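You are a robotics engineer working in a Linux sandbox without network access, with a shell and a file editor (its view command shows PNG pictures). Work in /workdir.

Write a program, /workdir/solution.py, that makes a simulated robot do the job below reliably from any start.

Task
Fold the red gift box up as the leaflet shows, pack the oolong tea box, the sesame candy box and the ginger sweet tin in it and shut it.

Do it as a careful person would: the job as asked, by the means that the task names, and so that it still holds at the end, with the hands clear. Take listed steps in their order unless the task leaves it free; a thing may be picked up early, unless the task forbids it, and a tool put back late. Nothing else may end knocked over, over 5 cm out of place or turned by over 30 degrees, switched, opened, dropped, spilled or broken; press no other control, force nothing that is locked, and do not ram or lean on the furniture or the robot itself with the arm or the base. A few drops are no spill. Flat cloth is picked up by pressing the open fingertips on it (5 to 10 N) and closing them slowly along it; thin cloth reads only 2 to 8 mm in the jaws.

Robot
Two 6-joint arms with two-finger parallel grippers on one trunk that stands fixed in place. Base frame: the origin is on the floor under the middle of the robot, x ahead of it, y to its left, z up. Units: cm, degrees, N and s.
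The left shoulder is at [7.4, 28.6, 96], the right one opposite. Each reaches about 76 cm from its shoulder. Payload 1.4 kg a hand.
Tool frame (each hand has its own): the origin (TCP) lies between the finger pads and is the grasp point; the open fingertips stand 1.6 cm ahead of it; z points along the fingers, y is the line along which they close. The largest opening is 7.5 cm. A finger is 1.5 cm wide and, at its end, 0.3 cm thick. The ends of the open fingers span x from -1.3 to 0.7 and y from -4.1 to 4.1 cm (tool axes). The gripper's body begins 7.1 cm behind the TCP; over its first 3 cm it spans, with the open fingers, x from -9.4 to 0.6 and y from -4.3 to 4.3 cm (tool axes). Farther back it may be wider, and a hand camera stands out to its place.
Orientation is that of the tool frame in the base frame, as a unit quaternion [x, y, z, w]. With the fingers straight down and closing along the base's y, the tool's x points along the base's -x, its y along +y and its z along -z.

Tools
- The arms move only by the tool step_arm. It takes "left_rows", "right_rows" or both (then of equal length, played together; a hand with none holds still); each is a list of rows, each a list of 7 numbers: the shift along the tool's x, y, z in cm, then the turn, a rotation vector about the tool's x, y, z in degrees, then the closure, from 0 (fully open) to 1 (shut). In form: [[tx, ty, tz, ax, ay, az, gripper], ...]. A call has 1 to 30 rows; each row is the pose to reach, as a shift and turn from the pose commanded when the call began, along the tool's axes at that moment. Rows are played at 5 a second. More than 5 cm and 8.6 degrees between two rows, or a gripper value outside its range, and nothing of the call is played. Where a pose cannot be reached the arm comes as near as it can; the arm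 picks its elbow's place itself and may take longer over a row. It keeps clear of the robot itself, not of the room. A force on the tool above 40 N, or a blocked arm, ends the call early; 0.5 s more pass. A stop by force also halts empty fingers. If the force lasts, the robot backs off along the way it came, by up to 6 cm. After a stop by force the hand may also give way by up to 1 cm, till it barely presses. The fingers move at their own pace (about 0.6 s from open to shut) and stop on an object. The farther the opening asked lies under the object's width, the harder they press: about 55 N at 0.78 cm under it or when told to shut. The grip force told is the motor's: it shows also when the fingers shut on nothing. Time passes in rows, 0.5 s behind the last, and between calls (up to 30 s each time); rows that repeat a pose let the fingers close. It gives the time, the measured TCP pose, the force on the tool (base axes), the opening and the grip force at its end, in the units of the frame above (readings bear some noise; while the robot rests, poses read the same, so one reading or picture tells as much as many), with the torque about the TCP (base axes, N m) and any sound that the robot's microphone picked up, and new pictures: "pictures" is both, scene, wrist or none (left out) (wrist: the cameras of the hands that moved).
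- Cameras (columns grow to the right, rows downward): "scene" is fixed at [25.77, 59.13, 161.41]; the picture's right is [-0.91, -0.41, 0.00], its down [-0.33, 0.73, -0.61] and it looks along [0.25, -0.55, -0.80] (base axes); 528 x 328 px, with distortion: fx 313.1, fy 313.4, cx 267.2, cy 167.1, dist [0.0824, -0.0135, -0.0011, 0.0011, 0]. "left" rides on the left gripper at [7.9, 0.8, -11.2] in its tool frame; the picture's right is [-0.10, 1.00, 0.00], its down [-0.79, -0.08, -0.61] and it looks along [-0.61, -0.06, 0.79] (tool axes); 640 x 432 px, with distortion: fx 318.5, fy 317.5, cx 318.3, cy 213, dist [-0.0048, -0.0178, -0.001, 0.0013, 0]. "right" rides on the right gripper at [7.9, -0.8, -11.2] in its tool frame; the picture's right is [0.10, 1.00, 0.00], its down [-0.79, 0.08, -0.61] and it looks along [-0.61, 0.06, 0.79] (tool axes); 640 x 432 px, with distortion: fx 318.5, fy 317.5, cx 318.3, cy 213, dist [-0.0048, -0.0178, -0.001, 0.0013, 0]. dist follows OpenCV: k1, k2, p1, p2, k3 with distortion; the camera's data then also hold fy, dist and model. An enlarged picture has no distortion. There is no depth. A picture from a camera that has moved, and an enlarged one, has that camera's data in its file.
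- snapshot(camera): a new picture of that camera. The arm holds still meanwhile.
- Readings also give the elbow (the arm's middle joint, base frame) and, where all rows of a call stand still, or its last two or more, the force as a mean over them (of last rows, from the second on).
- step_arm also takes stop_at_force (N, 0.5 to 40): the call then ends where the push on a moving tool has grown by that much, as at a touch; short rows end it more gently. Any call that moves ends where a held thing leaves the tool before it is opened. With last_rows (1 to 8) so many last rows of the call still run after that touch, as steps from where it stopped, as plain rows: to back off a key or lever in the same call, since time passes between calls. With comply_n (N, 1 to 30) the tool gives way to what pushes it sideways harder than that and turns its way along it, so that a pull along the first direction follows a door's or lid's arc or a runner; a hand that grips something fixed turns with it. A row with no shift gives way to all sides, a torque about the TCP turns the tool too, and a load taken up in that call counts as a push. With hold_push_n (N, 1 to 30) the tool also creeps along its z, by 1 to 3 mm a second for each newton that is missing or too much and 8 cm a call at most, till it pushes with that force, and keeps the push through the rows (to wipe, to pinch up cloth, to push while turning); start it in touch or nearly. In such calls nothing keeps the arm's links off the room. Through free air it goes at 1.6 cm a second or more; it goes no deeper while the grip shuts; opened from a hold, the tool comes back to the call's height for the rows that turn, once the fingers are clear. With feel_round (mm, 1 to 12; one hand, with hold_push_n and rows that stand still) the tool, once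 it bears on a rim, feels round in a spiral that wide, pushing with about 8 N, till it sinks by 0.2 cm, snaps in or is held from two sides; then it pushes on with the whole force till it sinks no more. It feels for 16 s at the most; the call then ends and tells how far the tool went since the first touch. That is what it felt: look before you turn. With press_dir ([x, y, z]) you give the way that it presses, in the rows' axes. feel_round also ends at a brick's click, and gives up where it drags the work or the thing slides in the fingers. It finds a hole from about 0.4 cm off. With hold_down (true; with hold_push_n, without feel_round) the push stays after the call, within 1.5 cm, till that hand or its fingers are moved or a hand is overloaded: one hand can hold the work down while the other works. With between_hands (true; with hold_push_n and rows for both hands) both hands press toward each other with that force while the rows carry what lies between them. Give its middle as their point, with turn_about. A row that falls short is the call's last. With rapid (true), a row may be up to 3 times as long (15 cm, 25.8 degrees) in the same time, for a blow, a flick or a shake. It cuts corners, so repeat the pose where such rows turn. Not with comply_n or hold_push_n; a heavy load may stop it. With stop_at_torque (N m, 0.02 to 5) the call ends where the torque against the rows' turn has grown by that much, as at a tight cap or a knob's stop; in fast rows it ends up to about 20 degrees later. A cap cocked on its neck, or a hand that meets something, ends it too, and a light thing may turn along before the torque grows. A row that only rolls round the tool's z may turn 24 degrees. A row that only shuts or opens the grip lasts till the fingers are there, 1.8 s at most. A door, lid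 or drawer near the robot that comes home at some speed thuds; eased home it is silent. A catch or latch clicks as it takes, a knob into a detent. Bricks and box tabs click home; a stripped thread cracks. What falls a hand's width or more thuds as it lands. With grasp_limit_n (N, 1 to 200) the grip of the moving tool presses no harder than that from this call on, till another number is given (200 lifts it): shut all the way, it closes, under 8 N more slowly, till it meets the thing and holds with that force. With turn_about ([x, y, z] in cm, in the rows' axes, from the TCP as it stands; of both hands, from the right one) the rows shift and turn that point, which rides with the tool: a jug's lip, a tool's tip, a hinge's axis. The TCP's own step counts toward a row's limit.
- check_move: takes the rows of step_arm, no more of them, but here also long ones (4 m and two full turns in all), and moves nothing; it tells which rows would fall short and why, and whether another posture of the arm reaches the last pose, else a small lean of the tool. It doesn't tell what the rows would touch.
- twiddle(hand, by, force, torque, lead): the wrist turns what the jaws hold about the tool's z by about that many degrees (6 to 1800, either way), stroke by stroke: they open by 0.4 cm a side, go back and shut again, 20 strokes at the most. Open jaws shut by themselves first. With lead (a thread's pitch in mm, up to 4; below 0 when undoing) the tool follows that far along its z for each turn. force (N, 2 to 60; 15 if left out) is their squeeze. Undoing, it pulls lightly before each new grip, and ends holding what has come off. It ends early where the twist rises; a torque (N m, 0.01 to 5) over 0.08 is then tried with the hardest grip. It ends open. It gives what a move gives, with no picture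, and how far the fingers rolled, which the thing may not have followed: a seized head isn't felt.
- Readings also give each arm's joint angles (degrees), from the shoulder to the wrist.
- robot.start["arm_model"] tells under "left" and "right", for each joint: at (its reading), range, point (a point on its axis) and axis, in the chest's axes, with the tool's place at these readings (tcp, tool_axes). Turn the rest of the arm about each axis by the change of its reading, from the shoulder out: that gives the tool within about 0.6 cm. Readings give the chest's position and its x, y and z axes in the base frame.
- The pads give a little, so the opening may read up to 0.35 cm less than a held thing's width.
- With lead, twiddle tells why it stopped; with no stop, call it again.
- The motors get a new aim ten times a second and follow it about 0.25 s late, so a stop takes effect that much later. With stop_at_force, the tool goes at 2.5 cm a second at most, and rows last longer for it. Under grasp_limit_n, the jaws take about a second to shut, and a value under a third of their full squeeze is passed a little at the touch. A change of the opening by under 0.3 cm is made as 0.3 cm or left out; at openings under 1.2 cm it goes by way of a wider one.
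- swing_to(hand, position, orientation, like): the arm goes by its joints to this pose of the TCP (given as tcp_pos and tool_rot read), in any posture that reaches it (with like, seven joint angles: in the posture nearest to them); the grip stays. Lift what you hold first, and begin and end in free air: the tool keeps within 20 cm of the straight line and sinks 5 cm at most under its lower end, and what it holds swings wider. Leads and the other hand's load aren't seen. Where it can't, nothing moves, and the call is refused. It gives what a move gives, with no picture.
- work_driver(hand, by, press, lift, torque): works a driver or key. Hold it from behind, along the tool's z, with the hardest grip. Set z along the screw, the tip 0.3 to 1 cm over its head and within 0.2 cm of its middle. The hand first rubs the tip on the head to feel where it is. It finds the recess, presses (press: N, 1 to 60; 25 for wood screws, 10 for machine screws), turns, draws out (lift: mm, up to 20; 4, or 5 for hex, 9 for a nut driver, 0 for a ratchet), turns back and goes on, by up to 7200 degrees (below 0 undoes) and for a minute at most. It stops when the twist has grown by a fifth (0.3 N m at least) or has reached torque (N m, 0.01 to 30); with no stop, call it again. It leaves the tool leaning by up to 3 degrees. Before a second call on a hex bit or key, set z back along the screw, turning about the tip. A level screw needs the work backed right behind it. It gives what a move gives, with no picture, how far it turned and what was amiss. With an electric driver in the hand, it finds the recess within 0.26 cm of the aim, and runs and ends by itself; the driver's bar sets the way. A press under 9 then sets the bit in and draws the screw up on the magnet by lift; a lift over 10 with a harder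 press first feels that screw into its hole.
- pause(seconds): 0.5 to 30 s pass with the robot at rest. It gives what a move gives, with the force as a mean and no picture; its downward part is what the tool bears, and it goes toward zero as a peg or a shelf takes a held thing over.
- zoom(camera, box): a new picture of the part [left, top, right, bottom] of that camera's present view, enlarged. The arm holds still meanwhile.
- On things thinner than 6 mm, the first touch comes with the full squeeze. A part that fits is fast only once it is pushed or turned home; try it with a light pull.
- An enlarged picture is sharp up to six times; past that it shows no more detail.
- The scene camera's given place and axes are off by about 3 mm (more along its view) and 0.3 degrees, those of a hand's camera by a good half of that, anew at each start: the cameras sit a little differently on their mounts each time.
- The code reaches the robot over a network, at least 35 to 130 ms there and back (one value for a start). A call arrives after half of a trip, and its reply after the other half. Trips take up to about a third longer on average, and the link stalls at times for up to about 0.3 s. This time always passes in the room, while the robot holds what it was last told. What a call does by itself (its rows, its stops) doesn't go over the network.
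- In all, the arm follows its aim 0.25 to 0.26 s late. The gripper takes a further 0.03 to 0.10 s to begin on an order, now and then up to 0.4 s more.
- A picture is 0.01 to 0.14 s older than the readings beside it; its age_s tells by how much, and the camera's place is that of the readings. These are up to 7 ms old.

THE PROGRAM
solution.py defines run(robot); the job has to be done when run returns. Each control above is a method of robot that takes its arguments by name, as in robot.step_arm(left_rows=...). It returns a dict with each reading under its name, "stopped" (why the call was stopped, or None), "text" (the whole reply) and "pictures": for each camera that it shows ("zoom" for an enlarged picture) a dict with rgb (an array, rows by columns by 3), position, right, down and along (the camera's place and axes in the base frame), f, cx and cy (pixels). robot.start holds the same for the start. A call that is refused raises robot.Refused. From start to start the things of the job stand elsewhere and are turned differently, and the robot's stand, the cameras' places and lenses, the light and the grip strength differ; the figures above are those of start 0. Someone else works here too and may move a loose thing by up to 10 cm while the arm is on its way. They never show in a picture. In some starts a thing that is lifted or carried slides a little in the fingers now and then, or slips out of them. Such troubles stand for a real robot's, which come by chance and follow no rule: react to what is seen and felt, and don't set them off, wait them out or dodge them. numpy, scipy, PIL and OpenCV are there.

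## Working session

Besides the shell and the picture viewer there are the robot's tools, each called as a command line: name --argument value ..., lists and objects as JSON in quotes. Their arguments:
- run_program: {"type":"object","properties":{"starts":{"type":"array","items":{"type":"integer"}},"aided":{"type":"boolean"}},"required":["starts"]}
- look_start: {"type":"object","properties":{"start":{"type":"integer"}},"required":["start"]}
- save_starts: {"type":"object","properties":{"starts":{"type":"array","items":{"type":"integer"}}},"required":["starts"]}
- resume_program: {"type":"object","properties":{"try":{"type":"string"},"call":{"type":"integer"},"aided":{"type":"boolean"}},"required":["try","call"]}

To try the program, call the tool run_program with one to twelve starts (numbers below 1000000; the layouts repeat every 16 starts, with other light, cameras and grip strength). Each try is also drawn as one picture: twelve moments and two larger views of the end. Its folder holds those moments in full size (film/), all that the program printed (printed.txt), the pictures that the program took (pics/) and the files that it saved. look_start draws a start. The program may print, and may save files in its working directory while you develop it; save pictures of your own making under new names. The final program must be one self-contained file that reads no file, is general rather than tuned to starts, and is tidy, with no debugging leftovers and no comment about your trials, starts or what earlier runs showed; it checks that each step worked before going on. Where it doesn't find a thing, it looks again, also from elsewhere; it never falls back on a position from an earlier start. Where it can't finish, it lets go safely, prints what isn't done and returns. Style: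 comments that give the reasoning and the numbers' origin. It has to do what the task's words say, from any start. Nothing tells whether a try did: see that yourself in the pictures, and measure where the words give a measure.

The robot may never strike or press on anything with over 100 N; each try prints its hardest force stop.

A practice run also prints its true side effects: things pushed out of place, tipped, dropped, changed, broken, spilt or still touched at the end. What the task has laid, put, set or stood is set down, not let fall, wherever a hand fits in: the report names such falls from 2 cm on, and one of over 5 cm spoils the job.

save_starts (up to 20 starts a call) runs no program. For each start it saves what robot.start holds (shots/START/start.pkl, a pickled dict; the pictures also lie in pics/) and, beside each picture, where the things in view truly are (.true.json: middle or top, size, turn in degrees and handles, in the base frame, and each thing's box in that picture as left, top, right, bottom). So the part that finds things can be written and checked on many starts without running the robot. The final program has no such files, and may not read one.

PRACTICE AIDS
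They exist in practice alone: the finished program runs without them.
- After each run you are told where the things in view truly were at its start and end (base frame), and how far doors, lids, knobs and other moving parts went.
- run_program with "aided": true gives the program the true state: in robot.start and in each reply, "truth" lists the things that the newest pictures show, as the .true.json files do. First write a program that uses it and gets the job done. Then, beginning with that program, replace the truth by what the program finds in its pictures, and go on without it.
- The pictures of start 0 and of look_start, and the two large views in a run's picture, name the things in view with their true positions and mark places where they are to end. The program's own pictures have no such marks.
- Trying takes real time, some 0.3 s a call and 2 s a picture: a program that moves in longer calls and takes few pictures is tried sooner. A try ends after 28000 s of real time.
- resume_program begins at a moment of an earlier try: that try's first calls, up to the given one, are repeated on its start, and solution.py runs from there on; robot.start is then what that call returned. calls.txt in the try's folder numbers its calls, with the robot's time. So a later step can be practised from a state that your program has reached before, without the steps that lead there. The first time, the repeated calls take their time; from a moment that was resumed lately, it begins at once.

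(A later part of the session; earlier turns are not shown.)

```bash
cd /workdir && sed -n 1,520p s5_fold.py
```

```text
# ------------------------------------------------------------------ finding what is on the table

def find_blank(b):
    """Search the whole table for the flat blank, then fit it and the hands' cameras to its edges."""
    views = [b.view(camera) for camera in ('scene', *END)]
    card = sum(weight * view.from_above(view.red - view.wood) for weight, view in zip((1, .3, .3), views))
    place, match = best_match(card, np.maximum(-card, 0), OUTLINE.values(), range(-180, 180, 3))
    if match < .4:
        return False
    b.box = Box((*place[:2], wrap(place[2] + 60) - 60))     # turns are counted from the usual -60
    refine(b.box, views[:1], {}, 2, (6, 4, 3))
    views[0] = b.zoom(b.box.corners())
    refine(b.box, views, {}, 1, (36, 24, 16, 10, 6, 4, 3, 3))
    for hand, view in zip(END, views[1:]):
        b.learn(hand, view)
    return True


def find_tray(b, views):
    """The tray is a 16 x 24 cm gap in the wood that holds the green, yellow and orange things."""
    wood = np.max([view.from_above(view.wood, 1) for view in views], 0)
    things = np.max([view.from_above(view.colour(c), 2) for view in views for c in ('green', 'yellow', 'orange')], 0)
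    red = np.max([view.from_above(view.red) for view in views], 0)
    table = (MAP[..., 0] > b.edge) & (MAP[..., 1] > -48)
    place, match = best_match(np.where(table, 3 * things - wood - red, -1), wood * table / 2, [rectangle(16, 24)], range(0, 180, 4))
    return place if match > .3 else None


def survey(b):
    """Find the table's near edge, the blank and the tray. What an arm hides in one picture shows
    in another, so the arms are moved until all is found."""
    b.park('left', 'right')
    views = [View(b.scene, white_balance(b.scene))]
    for outward in (12, -12, 0):
        views.append(b.view('scene'))
        table = np.max([view.from_above(view.wood) for view in views], 0)[:50, 20:120].mean(1)
        b.edge = MAP[np.cumsum(table - .4 * table[38:].mean()).argmin(), 0, 0] + .5
        b.tray = find_tray(b, views)
        if find_blank(b) and b.tray is not None:
            return
        for hand in END:
            b.travel(hand, Goal((32, -END[hand] * (32 + outward), 100), DOWN))
    raise Stuck('the blank or the tray is nowhere to be seen')


# ------------------------------------------------------------------------ moving the box about

def way_to(b, goal, holder_gap=lambda place: 9):
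    """Places by which the box gets to the goal; to turn it may have to draw away from the tray."""
    start = b.box.place

    def gap(place):
        return min(b.clearance(Box(place, b.box.angles)), holder_gap(place))

    def tightest(way):
        legs = zip([start] + way, way)
        return min(gap(p) for a, c in legs for p in np.linspace(a, c, int(np.abs((c - a) / (3, 3, 8)).max()) + 2))

    enough = min(2.5, gap(start), gap(goal)) - .3
    ways = [[goal]]
    for dy in (0, 3, 6, 9, 12):
        for x in (start[0], goal[0], goal[0] + 2, goal[0] - 4):
            y = max(start[1], goal[1]) + dy
            ways.append([vec(x, y, start[2]), vec(x, y, goal[2]), goal])
    gaps = []
    for way in ways:
        gaps.append(tightest(way))
        if gaps[-1] >= enough:
            break
    return ways[np.argmax(gaps)]


# Inner corners of the flat blank that take a fingertip: the tip's X and Y, the heading of its push,
# and by how many degrees the push may stray from that before the tip slides out.
NOTCHES = np.array([(0, -12.7, 90, 45)] + [
    (s * x, y, 90 + s * heading, stray) for s in (1, -1)
    for x, y, heading, stray in ((16.6, -7.1, 45, 52), (16.6, 7.1, 135, 52), (11.8, 13.65, 105, 65), (9.45, 25.65, 125, 42))])


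def drag_goal(hand, xy, height, force=None):
    """A shut hand over a point of the table, tilted outward as far as the reach needs."""
    x, y = xy - BASE[hand]
    heading = np.degrees(np.arctan2(y, x))
    R = aimed(heading, ramp(np.hypot(x, y), (27, -10), (38, 0), (62, 36)), heading + 180)
    return Goal(vec(*xy, TABLE + height) - R @ TIP, R, 1, force)


def drag_tracks(b, goal):
    """For each hand the track of a notch, for as much of the way as both can reach. A track begins
    and ends 2 cm outside its notch, and the two notches face each other."""
    def off_trunk(hand, xy):
        arm, pose = b.arm[hand], drag_goal(hand, xy, 0)
        return trunk_gap(arm.spheres(arm.solve(pose.p, pose.R)[0], 1)) > 1.2

    spots, headings, strays = NOTCHES[:, :2], NOTCHES[:, 2], NOTCHES[:, 3]
    outside = spots - 2 * np.c_[cos(headings), sin(headings)]
    across = spots[None] - spots[:, None]
    faces = np.abs(wrap(np.degrees(np.arctan2(across[..., 1], across[..., 0])) - headings[:, None])) < strays[:, None]
    start = b.box.place
    for share in (1, .8, .6, .45, .3, .2, .1):
        way = (goal - start) * share
        places = np.linspace(start, start + way, int(max(abs(way[2]) / 5, np.hypot(*way[:2]) / 2)) + 2)
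        tracks = np.array([xy @ rot_z(p[2])[:2, :2].T + p[:2]
                           for p, xy in [(start, outside), *[(p, spots) for p in places], (places[-1], outside)]])
        free = [tray_gap(b.tray, np.c_[track, np.tile((TABLE, 0), (len(track), 1))]) > 2
                and track[:, 0].min() > max(26, b.edge + 1.5) for track in tracks.swapaxes(0, 1)]
        strain = {}
        for hand in END:
            radii = np.linalg.norm(tracks - BASE[hand], axis=2)
            near, far = radii.min(0), radii.max(0)
            strain[hand] = np.where(free & (near > 27) & (far < 61), np.maximum(far - 48, 0) + np.maximum(33 - near, 0), np.inf)
            strain[hand][0] += 4        # the notch in the front wall is shallow
        apart = (tracks[:, :, None, 1] - tracks[:, None, :, 1]).min(0)
        cost = strain['left'][:, None] + strain['right'] + np.where(faces & faces.T & (apart > 15), np.maximum(22 - apart, 0), np.inf)
        for pair in np.argsort(cost, axis=None)[:np.isfinite(cost).sum()]:
            chosen = {h: tracks[:, i] for h, i in zip(END, np.unravel_index(pair, cost.shape))}
            if all(off_trunk(h, xy) for h in END for xy in chosen[h][[0, -1, chosen[h][:, 0].argmin()]]):
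                return chosen
    raise Stuck('the blank lies out of reach')


def drag(b, goal):
    """Slide and turn the flat blank between two fingertips that stand on the table beside it."""
    tracks = drag_tracks(b, goal)
    last = len(tracks['left']) - 1

    def both(i, *levels):
        return {h: [drag_goal(h, tracks[h][i], z, vec(0, 0, -press)) for z, press in levels] for h in END}

    def slid(h, i):
        """Of the 5 N that keep a tip on the table, friction takes 2; 1.5 more keep it in its notch."""
        step, across = tracks[h][i] - tracks[h][i - 1], tracks[OTHER[h]][i] - tracks[h][i]
        push = 2 * step / max(np.linalg.norm(step), .3) + 1.5 * across / np.linalg.norm(across) * (1 < i < last)
        return drag_goal(h, tracks[h][i], 0, vec(*push, -5))

    def lag(h):
        p, R = b.pose(h)
        return vec(*np.clip(tracks[h][-2] - (p + R @ TIP)[:2], -2, 2), 0)

    b.go({h: b.route(h, b.ends(h, over[0]), 1) for h, over in both(0, (5, 0)).items()})
    b.go(both(0, (.2, 0), (0, 5)), speed=1.5)
    b.go({h: [slid(h, i) for i in range(1, last)] for h in END}, speed=3)
    b.go({h: [b.goal[h].shifted(lag(h))] for h in END})     # the soft wrists trail behind
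    b.go({h: [drag_goal(h, tracks[h][last], z) for z in (0, 2, 9)] for h in END}, speed=2)


def lay_out(b):
    """Bring the blank before the robot with its lid to the left, so that each hand has a wall."""
    survey(b)
    goal = b.best_place((45, 13, 0), long_wall_keys(b))
    for _ in range(16):
        if np.abs((goal - b.box.place) / (1.5, 1.5, 4.5)).max() < 1:
            break
        way = way_to(b, goal)
        aim = next((p for p in way if np.abs((p - b.box.place) / (2.5, 2.5, 9)).max() > 1), goal)
        drag(b, aim)
        if not find_blank(b):
            survey(b)
    if np.abs((goal - b.box.place) / (3, 3, 9)).max() > 1:
        raise Stuck('the blank does not follow the fingers')
    b.park('left', 'right')


class Grip:
    """One hand's pinch on the front wall, by which the box is carried and held down."""

    def __init__(self, b, hand, wide):
        self.b, self.hand, self.wide = b, hand, wide
        self.angle = min(90, b.angle('front wall'))
        b.approach(hand, lambda: Grip.pose(b.box, hand, wide, self.angle, 12, .4))
        self.box = b.box.copy()
        b.move(hand, self.at(self.angle, 9, .4), self.at(self.angle, closure=.4), speed=2)
        b.move(hand, self.at(self.angle), self.at(self.angle), grasp_limit_n=45)

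    @staticmethod
    def pose(box, hand, wide, angle=90, radius=4.8, closure=1, press=0, lift=0):
        """The hand leans toward its own end of the box; `wide` leaves the room over the box free."""
        s = END[hand]
        x, lean = (4.5, 47) if wide else (6.5, 34) if hand == 'left' else (5.5, 25)
        R = box.R @ rot_x(90 - angle) @ rot_y(s * lean) @ aimed(0, 0, 90 - 90 * s)
        place = vec(s * x, -DEPTH - radius * cos(angle), HALF_CARD + lift + radius * sin(angle))
        return Goal(box.origin + box.R @ place, R, closure, vec(0, 0, -press) if press else None)

    def at(self, *how, **more):
        return Grip.pose(self.box, self.hand, self.wide, *how, **more)

    def holds(self):
        """Card between the pads reads 0.2 cm, and the box has to be where the hand took it."""
        slip = (self.b.box.place - self.box.place) / (2, 2, 7)
        return .08 < self.b.width(self.hand) < .8 and np.abs(slip).max() < 1

    def carry(self, goal):
        b, arm = self.b, self.b.arm[self.hand]

        def holder_gap(place):
            pose = Grip.pose(Box(place), self.hand, self.wide, self.angle)
            q, miss = arm.solve(pose.p, pose.R)
            return min(arm.slack(q) / 3 - 2 * miss, trunk_gap(arm.spheres(q, 1)) + 1.5)

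        slip, goals = self.box.place - b.box.place, []
        for place in way_to(b, goal, holder_gap):
            start = self.box.place
            for self.box.place in np.linspace(start, place + slip, int(np.abs((place - start) / (2, 2, 5)).max()) + 2)[1:]:
                goals.append(self.at(self.angle, lift=.15))
        b.relax(self.hand)
        b.move(self.hand, *goals, speed=1.5, turn=4)
        b.box.place = np.array(goal, float)

    def press(self, angle, force=13):
        """Hold the box down, with the front wall at this angle."""
        self.b.move(self.hand, self.at(angle, press=force), speed=1)
        self.angle = self.b.box.angles['front wall'] = angle

    def stand(self):
        """Bring the front wall exactly upright."""
        self.b.track(self.hand, self.at(max(self.angle, 86), press=5), self.at(90, press=5), speed=1)
        self.press(90, 14)

    def release(self):
        b, hand = self.b, self.hand
        b.track(hand, self.at(max(self.angle, 86), press=5), self.at(89, press=5), speed=1)
        b.relax(hand)
        b.move(hand, self.at(89))
        b.move(hand, self.at(89, closure=.4), self.at(89, closure=.4))
        b.move(hand, self.at(87, 12, .4), speed=2)


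def let_go(b):
    if b.grip:
        grip, b.grip = b.grip, None
        grip.release()
        b.park(grip.hand)


def hold(b, hand, place=None, angle=90.5, wide=False):
    """Have the box held down by this hand, at the given place or where it is."""
    if b.grip and (b.grip.hand, b.grip.wide) != (hand, wide):
        let_go(b)
    for _ in range(4):
        b.grip = b.grip or Grip(b, hand, wide)
        if b.grip.holds():
            far = place is not None and np.abs((place - b.box.place) / (1, 1, 3)).max() > 1
            if far:
                b.grip.carry(place)
            b.grip.press(angle)
            b.see(moved=3 if far else 1)
            if b.grip.holds():
                return
        let_go(b)
        b.see(hand, guess={'front wall': (88, 8)}, moved=5)
    raise Stuck('the front wall slips out of the fingers')


# -------------------------------------------------------------------- the front and back walls

LINE = -5       # X at which the hands lift these walls: holder and lifter in line, or the blank turns


def attempt(b, hand, action, *arguments):
    """Do one try of something; if the hand is stopped by force, draw it back and tell so."""
    try:
        return action(b, *arguments)
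    except Bumped:
        b.back_off(hand)
        b.see(hand, moved=3)
        return False


def lift_front(b):
    """Give the front wall a first bend, so that a fingertip can get under it.

    Nothing slides under flat card. So the inner pad of an open finger is pressed against the cut
    edge and takes it up by friction, while the left hand holds the floor down.
    """
    holder, ahead = aimed(280, 40, 180), vec(0, 1, 0)
    b.travel('left', b.at((LINE, 6, 6), holder, 1))
    b.approach('right', lambda: b.at((LINE, -14, 6), aimed(90, 6, 180), 0))
    b.look('left')
    b.move('left', b.at((LINE, 3.5, 2), holder), b.at((LINE, 3.5, .3), holder), speed=2)
    b.move('left', b.at((LINE, 3.5, .3), holder, force=(0, -3, -22)), speed=1)

    def pad(y, z, force=None, closure=0):
        return b.at((LINE, y, z), R, closure, finger(R, ahead, closure), force)

    def pad_now():
        return b.tip('right', finger(R, ahead))

    # Each try leaves a little more set; a steeper hand then gets further under the edge.
    for tilt, push, down in ((8, 12, 6), (15, 12, 6), (28, 10, 4), (28, 9, 4)):
        R = aimed(90, tilt, 180)
        b.move('right', pad(-15, 2), pad(-14.2, .1), pad(-14.2, .1, (0, 0, -3)), speed=1)
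        b.look('right')
        z0 = pad_now()[2]
        b.move('right', pad(-13.2, z0, (0, 5, -3)), pad(-13.2, z0, (0, push + 2, -down)), speed=.6)
        b.look('right')
        y0 = pad_now()[1]
        for arc in ((0, 3, 6, 9, 12), (15, 18), (21,), (24,), (27,), (30,), (35,), (42,), (49,), (56,)):
            b.move('right', *[pad(y0 + 6.8 - 6.8 * cos(a), z0 + 6.8 * sin(a),
                                  rot_x(-a) @ (0, push * min(1, (70 - a) / 40), min(5, a / 3))) for a in arc], speed=.3)
            if pad_now()[2] > 3.8 or pad_now()[1] > y0 + 3:
                break
        if pad_now()[2] > 3.7 and pad_now()[1] < y0 + 3.5:
            break
        b.move('right', pad(-15, pad_now()[2]), pad(-16, 3), speed=1)
    R = aimed(90, 30, 180)
    b.move('right', pad(-11.5, 3.5, (0, 4, 1)), pad(-9.5, 3.8, (0, 5, 1)), speed=1)
    b.move('right', pad(-13, 2.5), pad(-18, 2.5), pad(-17, 2, closure=1), pad(-17, 1.5, closure=1), speed=1)
    b.move('left', b.at((LINE, 3.5, .4), holder), b.at((LINE, 5, 3), holder), speed=1.5)
    b.see('right', guess={'front wall': (14, 10)})


def on_wall(b, wall, angle, push=0, drag_down=0, radius=5.4):
    """A shut fingertip on the outer face of the front or the back wall."""
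    if wall == 'front wall':
        s, x, R = -1, -3, aimed(72, ramp(angle, (30, 48), (70, 35)), 190)
    else:
        s, x, R = 1, LINE, rot_y(-10) @ aimed(280, ramp(angle, (60, 58), (90, 45), (125, 30)), 190)
    force = (0, -s * (push * sin(angle) * (1 if push < 12 else .8) + drag_down * cos(angle)),
             push * cos(angle) - drag_down * sin(angle))
    return b.at(b.box.point(wall, (x, s * (DEPTH + radius), -.45), {wall: angle}), R, 1, force=force)


def ears_of(wall):
    return [f'{hand} {wall.split()[0]} ear' for hand in END]


def ease_off(b, hand, wall):
    """Let an overfolded wall rise behind the fingertip."""
    b.move(hand, on_wall(b, wall, 140, 6), *[on_wall(b, wall, a) for a in range(135, 70, -10)], speed=1.5)


def fold_front(b, push):
    """From 134 on the wall's flat ears bear on the side walls; 15 N take it to about 138."""
    wall, holder, start = 'front wall', aimed(277, 48, 180), b.angle('front wall')
    b.travel('left', b.at((-3, 5.5, 2.5), holder, 1))
    b.look('left')
    b.move('left', b.at((-3, 5.5, .3), holder), b.at((-3, 5.5, .3), holder, force=(0, -3, -18)), speed=1.5)
    before = max(8, start - 15)
    b.travel('right', on_wall(b, wall, before, radius=9), wanted=.8)
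    b.look('right')
    b.move('right', on_wall(b, wall, before, radius=5.8))
    b.track('right', *[on_wall(b, wall, a, 6) for a in np.arange(start, 138, 12)], speed=1.5)
    b.relax('right')
    b.move('right', on_wall(b, wall, 145, push), speed=1)
    b.wait(30)
    ease_off(b, 'right', wall)
    b.move('right', on_wall(b, wall, 60, radius=12))
    b.move('left', b.at((-3, 5.5, .5), holder), b.at((-3, 12, 6), holder), speed=2)
    b.see('right', guess={wall: (83, 12), **dict.fromkeys(ears_of(wall), (-8, 10))}, moved=2)


def front_wall(b):
    """It need not stay quite upright, as it will be held in the fingers."""
    push = 15
    for _ in range(5):
        if b.angle('front wall') < 7:
            attempt(b, 'right', lift_front)
        if b.angle('front wall') >= 7:
            attempt(b, 'right', fold_front, push)
        if b.angle('front wall') >= 76:
            return
        push += 4 * (b.angle('front wall') > 60)
    raise Stuck('the front wall does not stay up')


FLOOR_HOLDER = rot_y(-18) @ aimed(90, 27, 180)      # the right hand, reaching over the front wall
BACKSTOP = aimed(88, 52, 180)


def hold_floor(b):
    b.approach('right', lambda: b.at((LINE, -3, 11), FLOOR_HOLDER, 1))
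    b.move('right', *[b.at((LINE, y, z), FLOOR_HOLDER) for y, z in ((0, 7), (.4, 2), (.2, .3))], speed=2)
    b.move('right', b.at((LINE, .2, .3), FLOOR_HOLDER, force=(0, 2, -20)), speed=1)


def leave_floor(b):
    b.move('right', *[b.at((LINE, y, z), FLOOR_HOLDER) for y, z in ((.2, .6), (-.8, 5), (-3, 10))], speed=2)


def lift_lid(b, push):
    """Take the far edge of the tuck flap up by friction, as with the front wall."""
    R, back = aimed(270, 10, 180), vec(0, -1, 0)
    point = finger(R, back)

    def pad(y, z, force=None):
        return b.at((LINE, y, z), R, 0, point, force)

    def on_edge(a, force):
        give = min(1, a / 16)       # the two outer creases give a little under the pull
        edge = b.box.point('tuck flap', (0, 32, -HALF_CARD), {'back wall': a, 'lid': 13 * give, 'tuck flap': 4 * give})
        inward = (vec(0, DEPTH, 0) - edge) / np.linalg.norm(vec(0, DEPTH, 0) - edge)
        turned = rot_y(-.6 * min(a, 25)) @ aimed(270, ramp(a, (0, 10), (20, 18)), 180)
        return b.at(edge + inward * min(a / 100, .2) + (LINE, 0, z0), turned, 0, point,
                    force * inward + min(1.5, a / 4) * vec(0, -sin(a), cos(a)))

    b.travel('left', pad(30, 10))
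    b.look('left')
    b.move('left', pad(33.2, 2), pad(33, .1), pad(33, .1, (0, 0, -3)), speed=1.5)
    b.look('left')
    z0 = b.tip('left', point)[2]
    b.move('left', pad(32, z0, (0, -4, -3)), pad(32, z0, (0, -1 - push, -3)), speed=.6)
    b.look('left')
    b.move('left', *[on_edge(a, push) for a in (0, 1, 2, 3, 5)], speed=.4)
    b.move('left', *[on_edge(a, push) for a in (8, 12, 16, 20, 24)], speed=1)
    b.wait(2)
    b.move('left', on_edge(16, 2), on_edge(8, 1), pad(35, 3), speed=1.5)
    b.see('left', guess={'back wall': (0, 2), 'lid': (7, 5), 'tuck flap': (1, 2)})


def on_page(b, angle, radius, closure=1, pull=0, lift=0):
    """The left hand's pinch on the tuck flap, in polar terms about the back wall's crease."""
    R = rot_x(max(angle + 4, 34) - 90) @ rot_y(-ramp(angle, (5, 35), (80, 30))) @ DOWN
    return b.at(vec(-4, DEPTH + radius * cos(angle), HALF_CARD + radius * sin(angle)), R, closure, np.zeros(3),
                rot_x(angle) @ (0, pull, lift))


def turn_page(b):
    """Turn back wall, lid and tuck flap over like a page; a pull keeps the outer creases straight."""
    R = b.box.R.T @ on_page(b, 0, 0).R
    _, y, z = b.box.point('tuck flap', (0, 30, 0)) - (0, DEPTH, HALF_CARD)
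    start, radius = max(12, np.degrees(np.arctan2(z, y))), np.hypot(y, z) + .7

    def under(y, z):
        return b.at((-3.4, y, z), R, .3, finger(R, (0, -1, 0), .3))

    if start < 15:
        edge = b.box.point('tuck flap', (0, 32, 0))[1]
        b.travel('left', under(edge + 2.5, 2), wanted=1)
        b.look('left')
        b.track('left', under(edge + 1.5, .8), under(edge - 2.2, .8), speed=1.5)
    else:
        b.approach('left', lambda: on_page(b, start, radius + 6, .3))
    b.move('left', on_page(b, start - 1, radius, .3), speed=1)
    b.move('left', *[on_page(b, start, radius, closure) for closure in (.6, 1, 1)], grasp_limit_n=40)
    if b.width('left') > .08:
        radius = np.hypot(*b.tip('left', np.zeros(3))[1:] - (DEPTH, HALF_CARD))
        for a in (16, 22, 28, 34, 40, 46, 56, 68, 80, 92, 100, 105):
            if a > start:
                pull = ramp(a, (16, 3), (22, 7), (46, 7), (70, 3))
                b.track('left', on_page(b, a, radius, 1, pull, 1.5), speed=2, free=vec(0, cos(a), sin(a)))
        b.wait(20)
        b.relax('left')
        b.move('left', *[on_page(b, a, radius, 1, 1) for a in (95, 80, 68, 60)], speed=2)
        start = 60
    b.relax('left')
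    b.move('left', on_page(b, start, radius, .3), on_page(b, start - 2, 31, .3), speed=2)
    if start == 60:
        b.see('left', guess={'back wall': (50, 20), 'lid': (9, 5), 'tuck flap': (4, 4)})
    else:
        b.see('left', guess={name: (b.angle(name), 5) for name in ('back wall', 'lid')})


def set_backstop(b, y):
    """The right fingertip on the table before the front wall keeps the box from sliding."""
    b.track('right', b.at((LINE, y - 1.2, 1.5), BACKSTOP), b.at((LINE, y - .2, .6), BACKSTOP), speed=1.5)
    b.move('right', b.at((LINE, y, 0), BACKSTOP, force=(0, 3, -14)), speed=1)


def push_back_wall(b, start):
    """The tip slides toward the crease on the way, and its friction keeps the floor from tipping up."""
    angles = [*np.arange(start, 80, 8), *[a for a in (86, 95, 104, 114, 124, 134) if a > start]]
    b.track('left', *[on_wall(b, 'back wall', a, ramp(a - start, (0, 1), (45, 6.5)) + ramp(a, (95, 0), (125, 4)),
                              ramp(a - start, (0, 1), (25, 2.5)) * (a < 110),
                              ramp(a, (50, 5.6), (100, 4.8), (134, 5.3))) for a in angles], speed=1.5)
    b.see('left', guess={'back wall': (120, 30)}, moved=2)


def overfold_back(b, target):
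    """Press the wall down to the target. Its ears bear on the side walls and have to be bent back,
    which takes 18 to 33 N; near 150 they give way all at once, and the push has to be eased."""
    wall = 'back wall'
    b.relax('left')
    for push in range(18, 34, 3):
        b.move('left', on_wall(b, wall, 147, push), speed=1)
        b.wait(1)
        b.see('left', guess={wall: (max(b.angle(wall) + 3, 141), 7), 'lid': (min(b.angle('lid'), 5), 8),
                             **dict.fromkeys(ears_of(wall), (min(b.angle('left back ear'), -12), 20))}, moved=2)
        if not 120 < b.angle(wall) < target:
            break
    if b.angle(wall) > 120:
        b.move('left', on_wall(b, wall, 147, push - ramp(b.angle(wall), (147, 0), (151, 4))), speed=1)
        b.wait(25)


def bend_lid_back(b):
    """Lifting has left the lid bent forward, where its wings would bar the side walls' way. While
    the wall is still held down, the right hand raises the lid to 120 and so bends it back."""
    way = [b.at((LINE, y, z), BACKSTOP) for y, z in ((-9, 1.5), (-10, 5), (-8.5, 8.5), (-4.5, 11))]
    b.relax('right')
    b.track('right', *way, speed=1.5)
    b.wait(8)
    b.relax('right')
    b.move('right', *way[-2:0:-1], speed=2)
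    set_backstop(b, -7.2)


def fold_back(b, target):
    wall, start = 'back wall', b.angle('back wall')

    def outside(angle, by):
        return on_wall(b, wall, angle).shifted(b.box.R @ by)

    b.travel('left', outside(start - 14, (-2, 6, 3)))
    b.approach('right', lambda: b.at((LINE, -10, 3), BACKSTOP, 1))
    b.look('left')
    set_backstop(b, -6.7)
    b.move('left', on_wall(b, wall, start - 14), speed=2)
    for _ in range(3):
        if b.angle(wall) < 120:
            push_back_wall(b, b.angle(wall))
    if b.angle(wall) >= 120:
        overfold_back(b, target)
    folded = b.angle(wall) > 120
    if folded:
        bend_lid_back(b)
        ease_off(b, 'left', wall)
    b.relax('left')
    b.move('left', on_wall(b, wall, 70), outside(70, (0, 6, 5)), speed=2)
    b.relax('right')
```

```bash
cd /workdir && sed -n 520,933p s5_fold.py
```

```text
    b.relax('right')
    b.move('right', b.at((LINE, -8.5, .6), BACKSTOP), b.at((LINE, -13, 6), BACKSTOP))
    ears = {name: (.7 * b.angle(name), 10) for name in ears_of(wall)}
    b.see('left', guess={wall: (93, 12), 'lid': (-8, 8), 'front wall': (b.angle('front wall'), 8), **ears} if folded
          else {wall: (55, 20)}, moved=3)


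def back_wall(b):
    """It has to stay at 87 or more, or its ears will stand up in the way of the side walls' tops."""
    hold_floor(b)
    for push in (6, 7, 8, 6, 7):
        if b.box.point('tuck flap', (0, 32, 0))[2] < 1.4:
            attempt(b, 'left', lift_lid, push)
        if b.box.point('tuck flap', (0, 32, 0))[2] >= 1.4:
            attempt(b, 'left', turn_page)
        if b.angle('back wall') >= 35:
            break
    else:
        raise Stuck('the lid cannot be lifted')
    leave_floor(b)
    target = 147.5
    for _ in range(4):
        attempt(b, 'left', fold_back, target)
        if b.angle('back wall') >= 87:
            break
        target += 3 * (b.angle('back wall') > 70)
    b.park('right', 'left')
    if b.angle('back wall') < 80:
        raise Stuck('the back wall does not stay up')


def long_wall_keys(b):
    low = aimed(90, 30, 180)
    steep = aimed(90, 8, 180)
    return [('right', b.at((LINE, -18, 2), low, 0, finger(low, (0, 1, 0)))),
            ('right', b.at((LINE, -13, 1), steep, 0, finger(steep, (0, 1, 0)), (0, 12, 0))),
            ('right', on_wall(b, 'front wall', 8, radius=9)), ('right', on_wall(b, 'front wall', 148)),
            ('right', b.at((LINE, .2, .3), FLOOR_HOLDER, 1)), ('right', b.at((LINE, -7.5, 0), BACKSTOP, 1)),
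            ('left', b.at((-3, 5.5, .3), aimed(277, 48, 180), 1)), ('left', on_page(b, 105, 24)),
            ('left', on_page(b, 58, 31)), ('left', on_wall(b, 'back wall', 36)),
            ('left', b.at((LINE, 37, 2), aimed(270, 10, 180), 0))]


# ---------------------------------------------------------------------------- ears and lid wings

def fold_flap(b, hand, flap, touch, entry, parents):
    """Push a flap round to 150 with a shut fingertip and hold it, till it stays at 90 by itself.

    touch(angle, push, back) is the fingertip on the flap, entry(angle) the way to it from outside.
    """
    def measure(angle, spread):
        b.see(hand, guess={flap: (angle, spread), **{name: (b.angle(name), 4) for name in parents}})
        return b.angle(flap)

    def stroke(b, target):
        start, aim = b.angle(flap), 148
        b.approach(hand, lambda: entry(start)[0])
        b.move(hand, *entry(start)[1:], speed=2)
        b.track(hand, *[touch(a, 1, 0) for a in np.arange(aim, start - 8, -11)[::-1]], speed=1.5)
        reached = measure(140, 30)
        for _ in range(3):
            if not 100 < reached < target:
                break
            aim += min(15, target + 2 - reached)
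            b.track(hand, touch(aim, 1, 0), speed=1)
            reached = measure(reached + 5, 8)
        b.relax(hand)
        if reached > 100:
            b.wait(25)
            b.move(hand, *[touch(a, 0, 0) for a in (*np.arange(aim - 12, 60, -12), 60)], speed=1.5)
            aim = 60
        b.move(hand, touch(aim, 0, 7))
        measure(88 if reached > 100 else reached, 15)
        return reached > 100

    target = 149
    for _ in range(5):
        if b.angle(flap) >= 86.5:
            return
        target += 3 * attempt(b, hand, stroke, target)
    if b.angle(flap) < 85:
        raise Stuck(f'the {flap} does not stay folded')


def on_ear(b, hand, which, angle, push=0, back=0, clear=0):
    """A shut fingertip on an ear, or `back` from that along the fingers, or `clear` of its face."""
    s, name = END[hand], f'{hand} {which} ear'
    if which == 'front':
        R = aimed(90 + s * ramp(angle, (20, 55), (100, 80 if s > 0 else 64)), 34, 270 + 70 * s)
        radius, y = ramp(angle, (20, 5), (70, 4.5)), -DEPTH - 4.2
    else:
        # The hand lies low, its finger plates turned down, to pass under the wing. Drawing the tip
        # toward the crease on the way keeps the wall from tipping inward.
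        R = aimed(90 + s * ramp(angle, (30, 73), (80, 48), (143, 20)), ramp(angle, (-20, 54), (15, 62), (143, 60)),
                  270 - s * ramp(angle, (0, 5), (45, 30)))
        radius, y = ramp(angle, (17, 4.75), (35, 4.9), (90, 3.6), (125, 4.4)), DEPTH + ramp(angle, (70, 3), (120, 4))
    normal = b.box.normal(name, {name: angle})
    place = b.box.point(name, (s * (10 + radius), y, -.6 - clear), {name: angle})
    if which == 'back' and angle < 17:
        # The ear still crosses the line of the fingers, so it is their flat side that bears on its end.
        beside = vec(.29 * s, .96, 0)
        end = b.box.point(name, (s * 16.05, DEPTH + 4, 0), {name: angle})
        place = end + ramp(angle, (-45, 2.6), (17, 1.5)) * R[:, 2] + (ramp(angle, (0, .85), (17, .6)) + clear) * beside
    return b.at(place - back * R[:, 2], R, 1, force=2 * push * normal)


def fold_ears(b, hand):
    """The back ear goes first: the folded front ear would be in the hand's way."""
    def back(angle, *how, **more):
        return on_ear(b, hand, 'back', angle, *how, **more)

    def front(angle, *how, **more):
        return on_ear(b, hand, 'front', angle, *how, **more)

    fold_flap(b, hand, hand + ' back ear', back,
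              lambda a: [back(a, back=4.5, clear=1.8), back(a, back=2, clear=1.8), back(a, clear=1.5)], ['back wall'])
    fold_flap(b, hand, hand + ' front ear', front,
              lambda a: [front(a - 15, back=6), front(a - 19, back=3), front(a - 20)], [])


def on_wing(b, hand, angle, push=0, back=0, radius=None, lid=None):
    """The lid gives as the wing is pushed: first forward, then back."""
    s, name = END[hand], hand + ' lid wing'
    R = aimed(90 + s * ramp(angle, (0, 88 if s > 0 else 76), (50, 72), (100, 40)), 65, 270 - s * ramp(angle, (60, 0), (90, 30)))
    lid = b.angle('lid') if lid is None else lid
    angles = {name: angle, 'lid': lid + ramp(angle, (0, 0), (20, 5), (80, 0), (150, -8))}
    radius = radius or ramp(angle, (0, 4.7), (50, 3.9), (100, 4), (140, 4.3))
    place = b.box.point(name, (s * (9.18 + radius), 18.1, -.6), angles) - back * R[:, 2]
    return b.at(place, R, 1, force=3 * push * b.box.normal(name, angles))


def fold_wing(b, hand):
    def wing(angle, *how, **more):
        return on_wing(b, hand, angle, *how, lid=lid, **more)

    keys = [(hand, on_wing(b, hand, a, radius=r)) for a, r in ((-10, 8.5), (60, 4), (150, 4))]
    keys += [(h, Grip.pose(b.box, h, True)) for h in END]
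    hold(b, OTHER[hand], b.best_place((42.5, 12, -91), keys), wide=True)
    lid = b.angle('lid')
    fold_flap(b, hand, hand + ' lid wing', wing,
              lambda a: [wing(a - 10, radius=8.5), wing(a - 14, radius=7), wing(a - 20)], ['lid'])
    b.park(hand)


# ----------------------------------------------------------------------------------- side walls

def lift_side(b, hand, push):
    """Take the inner wall's edge up by friction and bend it to 80, of which about 40 stay."""
    s = END[hand]
    R = aimed(90 + 90 * s, 10, 270)
    point = finger(R, (-s, 0, 0))

    def pad(x, z, inward=0, up=0):
        return b.at((s * x, -2, z), R, 0, point, (-s * inward, 0, up))

    def on_edge(a, force):
        inward = vec(-s * cos(a), 0, -sin(a))
        turned = rot_x(min(a / 2, 24)) @ aimed(90 + 90 * s, ramp(a, (0, 10), (50, 15)), 270)
        return b.at(vec(s * 17.45, -2, z0) - ramp(a, (45, 7), (80, 6.5)) * inward, turned, 0, point,
                    force * inward + min(3, a / 5) * vec(-s * sin(a), 0, cos(a)))

    b.approach(hand, lambda: pad(26, 7))
    b.move(hand, pad(25.8, 2), pad(25.6, .1), pad(25.6, .1, 0, -3), speed=1.5)
    b.look(hand)
    z0 = b.tip(hand, point)[2]
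    b.move(hand, pad(24.55, z0, 4, -3), pad(24.55, z0, push, -3), speed=.6)
    b.look(hand)
    b.move(hand, *[on_edge(a, push) for a in (0, 2, 4, 7, 10, 15)], speed=.4)
    for a in (20, 25, 30, 35, 40, 45, 52, 59, 66, 73, 80):
        b.track(hand, on_edge(a, ramp(a, (45, push - 1), (80, 2))), speed=.6, free=a < 70 or None)
    b.wait(8)
    b.relax(hand)
    b.move(hand, on_edge(65, 0), on_edge(50, 0), pad(25, 6), pad(26, 9), speed=1.5)
    b.see(hand, guess=dict(zip(side_hinges(hand), ((0, 2), (5, 4), (32, 20)))))


def stand_back_wall(b, hand):
    """Folding the ears has pushed the back wall outward; push it upright again by the lid's wing."""
    s, start = END[hand], b.angle('back wall')
    R = aimed(90 + s * 50, 45, 270 + s * 30)

    def behind(angle, away=0, push=0):
        place = b.box.point(hand + ' lid wing', (s * 13, 20.5, -.8), {'back wall': angle})
        return b.at(place + (s * away, 0, away / 2), R, 1, force=(0, -push, 0))

    b.approach(hand, lambda: behind(start - 8, 5))
    b.move(hand, behind(start - 8), speed=2)
    b.track(hand, *[behind(a, push=1.5) for a in (start, (start + 88) / 2, 88, 91)], speed=1)
    b.relax(hand)
    b.move(hand, behind(86), behind(78), behind(78, 5), speed=1.5)
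    b.see(hand, guess={'back wall': (88, 4), 'lid': (b.angle('lid'), 3)})


def on_side(b, hand, outer, bend, radius=3.8, push=0, back=0, outside=None):
    """A fingertip on the outer face of the inner wall, which stands at `bend` to the outer wall.
    With `outside`, the jaws are open so far that the other fingertip stands at that X."""
    s, hinges, turned = END[hand], side_hinges(hand), outer + bend
    tilt = ramp(turned, (40, 50), (75, 48), (110, 40), (145, 30), (170, 26), (195, 16), (215, 6), (230, 0))
    R = rot_x(ramp(turned, (40, 15), (140, 33), (240, 40))) @ aimed(90 + 90 * s, tilt, 270)
    angles = dict(zip(hinges, (outer, min(bend / 4, 12), bend - min(bend / 4, 12))))
    flat = (s * (17.8 + radius), ramp(turned, (150, -2), (230, 0)), -.25 - back)
    place = np.maximum(b.box.point(hinges[2], flat, angles), (-99, -99, .7))
    closure = 1 if outside is None else closure_for((outside - s * place[0]) / cos(tilt))
    return b.at(place, R, closure, finger(R, (s, 0, 0), closure), push * b.box.normal(hinges[2], angles))


def roll_side(b, hand):
    """Raise the outer wall and roll the inner wall over the ears into the box.

    A push on the inner wall has the longer lever about the outer crease, so that gives first. Once
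    the inner wall is level this ends, and the second finger has to keep the outer wall up.
    """
    hinges = side_hinges(hand)
    outer, bend = b.angle(hinges[0]), b.angle(*hinges[1:])

    def side(*how, **more):
        return on_side(b, hand, *how, **more)

    far, off = ramp(outer + bend, (90, 8.5), (130, 4.3)), ramp(outer + bend, (40, 1.5), (130, 3))
    b.approach(hand, lambda: side(outer, bend, far, back=off))
    b.track(hand, side(outer, bend, (far + 5) / 2, back=1.4), side(outer, bend, 5, back=1), speed=1.5)
    bent = np.clip(bend + 15, 50, 90)       # as it springs under the push
    radius = ramp(bent, (55, 3.8), (90, 2.8))
    first = np.linspace((outer, bend, 5), (outer + 12, bent, radius), 4)[1:]
    rise = [(a, bent, radius) for a in np.arange(90, outer + 15, -11)[::-1]]
    b.track(hand, *[side(*how, push=2.5) for how in (*first, *rise)], speed=1.5)
    b.see(hand, guess=dict(zip(hinges, ((85, 25), (10, 5), (bent - 10, 20)))))
    if b.angle(hinges[0]) < 65:
        return False
    b.move(hand, *[side(90, bent, radius, 3, outside=x) for x in (8.5, 9.5, 10.5, 11.5, 12.5)], speed=1)
    for a in np.arange(138, bent + 4, -11)[::-1]:
        if a > 120 and b.grip.angle < 90:
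            b.grip.stand()
        b.track(hand, side(90, a, ramp(a, (bent, radius), (138, 4.3)), ramp(a, (70, 4), (110, 5), (138, 3)),
                           outside=ramp(a, (85, 12.5), (115, 10.9))), speed=.7, turn=4, grasp_limit_n=40)
    b.see(hand, guess=dict(zip(hinges, ((86, 15), (13, 8), (125, 25)))))
    return b.angle(hinges[0]) > 70 and b.angle(*hinges[1:]) > 110


def on_hem(b, hand, x, y, z, lean, width, press=0):
    """Jaws astride the side wall, leaning so far that the root of the fingers bears on its top."""
    goal = b.at((END[hand] * x, y, z), rot_x(lean) @ aimed(0, 0, 270), closure_for(width), force=(0, 0, -press))
    goal.on = vec(.6, 0, -6)
    return goal


def click_side(b, hand):
    """Squeeze the doubled wall together and press it down till its tabs click into the floor."""
    heard = ''
    for width, outside, y, z, lean in ((3.4, 10.6, 1.5, 3.7, 45), (2.2, 10.6, 2.6, 3.5, 50)):
        b.track(hand, *[on_hem(b, hand, outside - width / 2, y, z, lean, width)] * 2, speed=.7, grasp_limit_n=40)
    b.relax(hand)
    for _ in range(4):      # a harder squeeze would clamp the inner wall to the ears
        heard += b.move(hand, *[on_hem(b, hand, 9.9, 2.6, 3.3, 50, 0)] * 8, grasp_limit_n=9)
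        if b.width(hand) < 1.1:
            break
    for press, width in ((15, 0), (22, 0), (27, 0), (27, 1.25), (31, 1.25), (35, 1.25)):
        seated = 'click' in heard       # one more push after the click takes the top down flat
        try:
            heard += b.move(hand, *[on_hem(b, hand, 9.9, 2.6, 2, 50, 1.25 if seated else width, press)] * 8, speed=1)
        except Bumped as stop:
            heard += str(stop)
            break
        if seated:
            break
    b.move(hand, on_hem(b, hand, 10, 2.6, 2.5, 50, b.width(hand)), speed=.7)
    b.move(hand, *[on_hem(b, hand, 10, 2.6, 3, 50, 3.5)] * 3, grasp_limit_n=40)
    b.move(hand, on_hem(b, hand, 10, -4, 12, 40, 3.5))
    return 'click' in heard


def side_keys(b, hand):
    s = END[hand]
    R = aimed(90 + 90 * s, 10, 270)
    ear = min(b.angle(hand + ' back ear'), -15)
    goals = [on_ear(b, hand, 'back', ear, clear=1.5), on_ear(b, hand, 'back', ear, back=4.5, clear=1.8),
             on_ear(b, hand, 'back', 150), on_ear(b, hand, 'front', 150),
             b.at((s * 26, -2, 1), R, 0, finger(R, (-s, 0, 0))), on_side(b, hand, 0, 30, 8.5, back=1.5),
             on_side(b, hand, 90, 80, outside=12.5), on_hem(b, hand, 9.9, 2.6, 2, 50, 1)]
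    return [(hand, goal) for goal in goals] + [(h, Grip.pose(b.box, h, False)) for h in END if h != hand]


RIGHT_PLACE = (44, 22, -88)     # the box's right end and flat side wall lie before the right arm
LEFT_PLACE = (44.5, 12.5, -90)


def end_ears(b, hand):
    """While the first ears are folded the front wall leans outward, to give the hand room."""
    usual, angle = (RIGHT_PLACE, 81) if hand == 'right' else (LEFT_PLACE, 90.5)
    place = b.best_place(usual, side_keys(b, hand))
    if b.grip:
        hold(b, b.grip.hand, place)
    hold(b, OTHER[hand], place, angle)
    fold_ears(b, hand)


def end_wall(b, hand):
    hinges = side_hinges(hand)
    if hand == 'right':
        b.grip.press(85)
    for push in (9, 10, 11, 9):
        if b.angle(*hinges) < 18:
            attempt(b, hand, lift_side, hand, push)
        if b.angle(*hinges) < 18:
            continue
        if hand == 'right' and b.angle('back wall') < 87.5:
            attempt(b, hand, stand_back_wall, hand)
        if attempt(b, hand, roll_side, hand) and attempt(b, hand, click_side, hand):
            b.box.angles.update(dict.fromkeys(hinges + [hand + ' front ear', hand + ' back ear', 'back wall'], 90.))
            b.park(hand)
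            return
        b.back_off(hand)
        b.see(hand, guess=dict(zip(hinges, ((35, 25), (22, 10), (65, 15)))))
    raise Stuck(f'the tabs of the {hand} wall do not click in')


# -------------------------------------------------------------------------------------- the lid

def on_tuck(b, lid, tuck, radius=4.1, closure=1):
    """The left hand's pinch on the tuck flap; `lid` is the lid's angle to the table."""
    flat = (-4 - .7 * (radius - 4.1), TUCK_CREASE + radius, 0)
    place = b.box.point('tuck flap', flat, {'lid': lid - b.angle('back wall'), 'tuck flap': tuck})
    return b.at(place, rot_x(max(lid + tuck, 100) - 90) @ rot_y(-35) @ DOWN, closure, np.zeros(3))


def twist_tuck(b):
    lid, tuck = b.angle('back wall', 'lid'), b.angle('tuck flap')
    b.approach('left', lambda: on_tuck(b, lid, tuck, 11, .4))
    b.track('left', on_tuck(b, lid, tuck, 8.5, .4), on_tuck(b, lid, tuck, 4.1, .4), speed=2)
    b.move('left', *[on_tuck(b, lid, tuck)] * 2, grasp_limit_n=45)
    if b.width('left') > .08:
        b.track('left', *[on_tuck(b, *angles) for angles in np.linspace((lid, tuck), (56, 101), 9)[1:]], speed=1.5)
        b.wait(25)
        b.relax('left')
        lid, tuck = 77, 58
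        b.move('left', on_tuck(b, 64, 82), on_tuck(b, 72, 66), on_tuck(b, lid, tuck), speed=1.5)
    b.move('left', *[on_tuck(b, lid, tuck, closure=.55)] * 2)
    b.move('left', on_tuck(b, lid, tuck, 10, .55), speed=2)
    b.see('left', guess={'lid': (lid - b.angle('back wall'), 8), 'tuck flap': (tuck, 15)})


def fold_tuck(b):
    """Fold the tuck flap while bending the lid back, which opens the box for packing. The flap is
    left springy (about 58): its push on the front wall is what will keep the lid shut."""
    hold(b, 'right', wide=True)
    for _ in range(4):
        attempt(b, 'left', twist_tuck)
        if b.angle('tuck flap') > 45 and b.angle('lid') < -4:
            b.park('left')
            return
    raise Stuck('the tuck flap does not stay folded')


def astride(b, lid, tuck, force=(0, 0), width=JAWS, back=0):
    """The left hand astride the tuck's crease, its front finger 3.7 cm down the flap's outer face."""
    R = rot_x(ramp(lid + tuck, (137, 17), (180, 6), (195, 0), (215, -9), (276, 48))) @ rot_y(-27) @ DOWN
    angles, closure = {'lid': lid - b.angle('back wall'), 'tuck flap': tuck}, closure_for(width)
    place = b.box.point('tuck flap', (0, TUCK_CREASE + 3.7, -.2 - back), angles)
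    return b.at(place, R, closure, finger(R, (0, 1, 0), closure), (0, *force))


def on_lid(b, lid, press, tilt, width=JAWS, back=0):
    """The left hand's rear finger on the lid, near the tuck's crease."""
    R, closure = rot_x(tilt) @ rot_y(-27) @ DOWN, closure_for(width)
    place = b.box.point('lid', (0, 23, -.2 - back), {'lid': lid - b.angle('back wall')})
    return b.at(place, R, closure, finger(R, (0, -1, 0), closure), (0, 0, -press))


def close_lid(b):
    """The flap only passes behind the front wall when it is folded beyond 105. So lid and flap are
    held as a V between the fingers, which also leaves no net push that would slide the box."""
    def pushing(lid, tuck, push, width=JAWS):
        return astride(b, lid, tuck, (-push * sin(lid + tuck), push * cos(lid + tuck)), width)

    lid, tuck = b.angle('back wall', 'lid'), b.angle('tuck flap')
    gain = ramp(lid, (80, 1), (130, 0))     # a lid that leans forward already has no room to follow
    b.approach('left', lambda: astride(b, lid, tuck, back=3))
    b.move('left', astride(b, lid, tuck, back=1), speed=2)
    way = zip((0, 1, 2, 5, 8, 10), (*np.linspace(tuck, 94, 4), 101, 106), (1, 3, 4, 5, 6, 6))
    b.track('left', *[pushing(lid + gain * more, t, push) for more, t, push in way], speed=1)
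    b.move('left', *[pushing(lid + gain * 10, 106, 6, width) for width in (6.8, 6.1, 5.4, 4.7)], speed=1)
    way = ((13, 108, 4.4), (17, 112, 4.1), (21, 115, 4.1))
    b.track('left', *[astride(b, lid + gain * more, t, (1, -6), width) for more, t, width in way], speed=1)
    way = [*np.arange(142, lid + gain * 21 + 2, -6)[::-1], 147]
    b.track('left', *[astride(b, a, 115, (0, ramp(a, (100, -6), (150, -4))), 4.1) for a in way], speed=1)
    b.see('left', guess={'lid': (50, 15), 'tuck flap': (122, 20)}, moved=2)
    if b.angle('tuck flap') > 104:
        b.track('left', *[astride(b, a, 115, (0, -4), 4.1) for a in (152, 156, 159)], speed=1)
        # Turning the hand upright about the rear fingertip lets the flap spring against the wall.
        b.move('left', *[on_lid(b, 160, 5, *how) for how in ((42, 4.4), (35, 4.9), (29, 5.8), (22, JAWS))], speed=1)
        way = ((164, 6), (169, 7), (174, 8), (179, 9), (181, 14))
        b.track('left', *[on_lid(b, a, press, ramp(a, (160, 22), (180, 10))) for a, press in way], speed=1, free=True)
        b.wait(30)      # the lid's crease sets while it is held down
        b.relax('left')
        b.move('left', *[on_lid(b, 178, 0, 10, back=back) for back in (0, 2, 8)], speed=1)
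    else:
        p, R = b.pose('left')
        b.move('left', *[Goal(p, R, 0)] * 3)
        b.back_off('left', 10)
    b.see('left', guess={'lid': (88, 30), 'tuck flap': (90, 20)}, moved=2)


def shut(b):
    keys = [('left', astride(b, *angles, back=back)) for *angles, back in ((79, 58, 3), (100, 115, 0), (159, 115, 0))]
    place = b.best_place((41, 11, -92), keys + [(h, Grip.pose(b.box, h, True)) for h in ('left',)])
    hold(b, 'left', place, wide=True)
    let_go(b)
    for _ in range(4):
        attempt(b, 'left', close_lid)
        if b.angle('lid') > 83:
            b.park('left')
            return
    raise Stuck('the lid does not stay shut')
```

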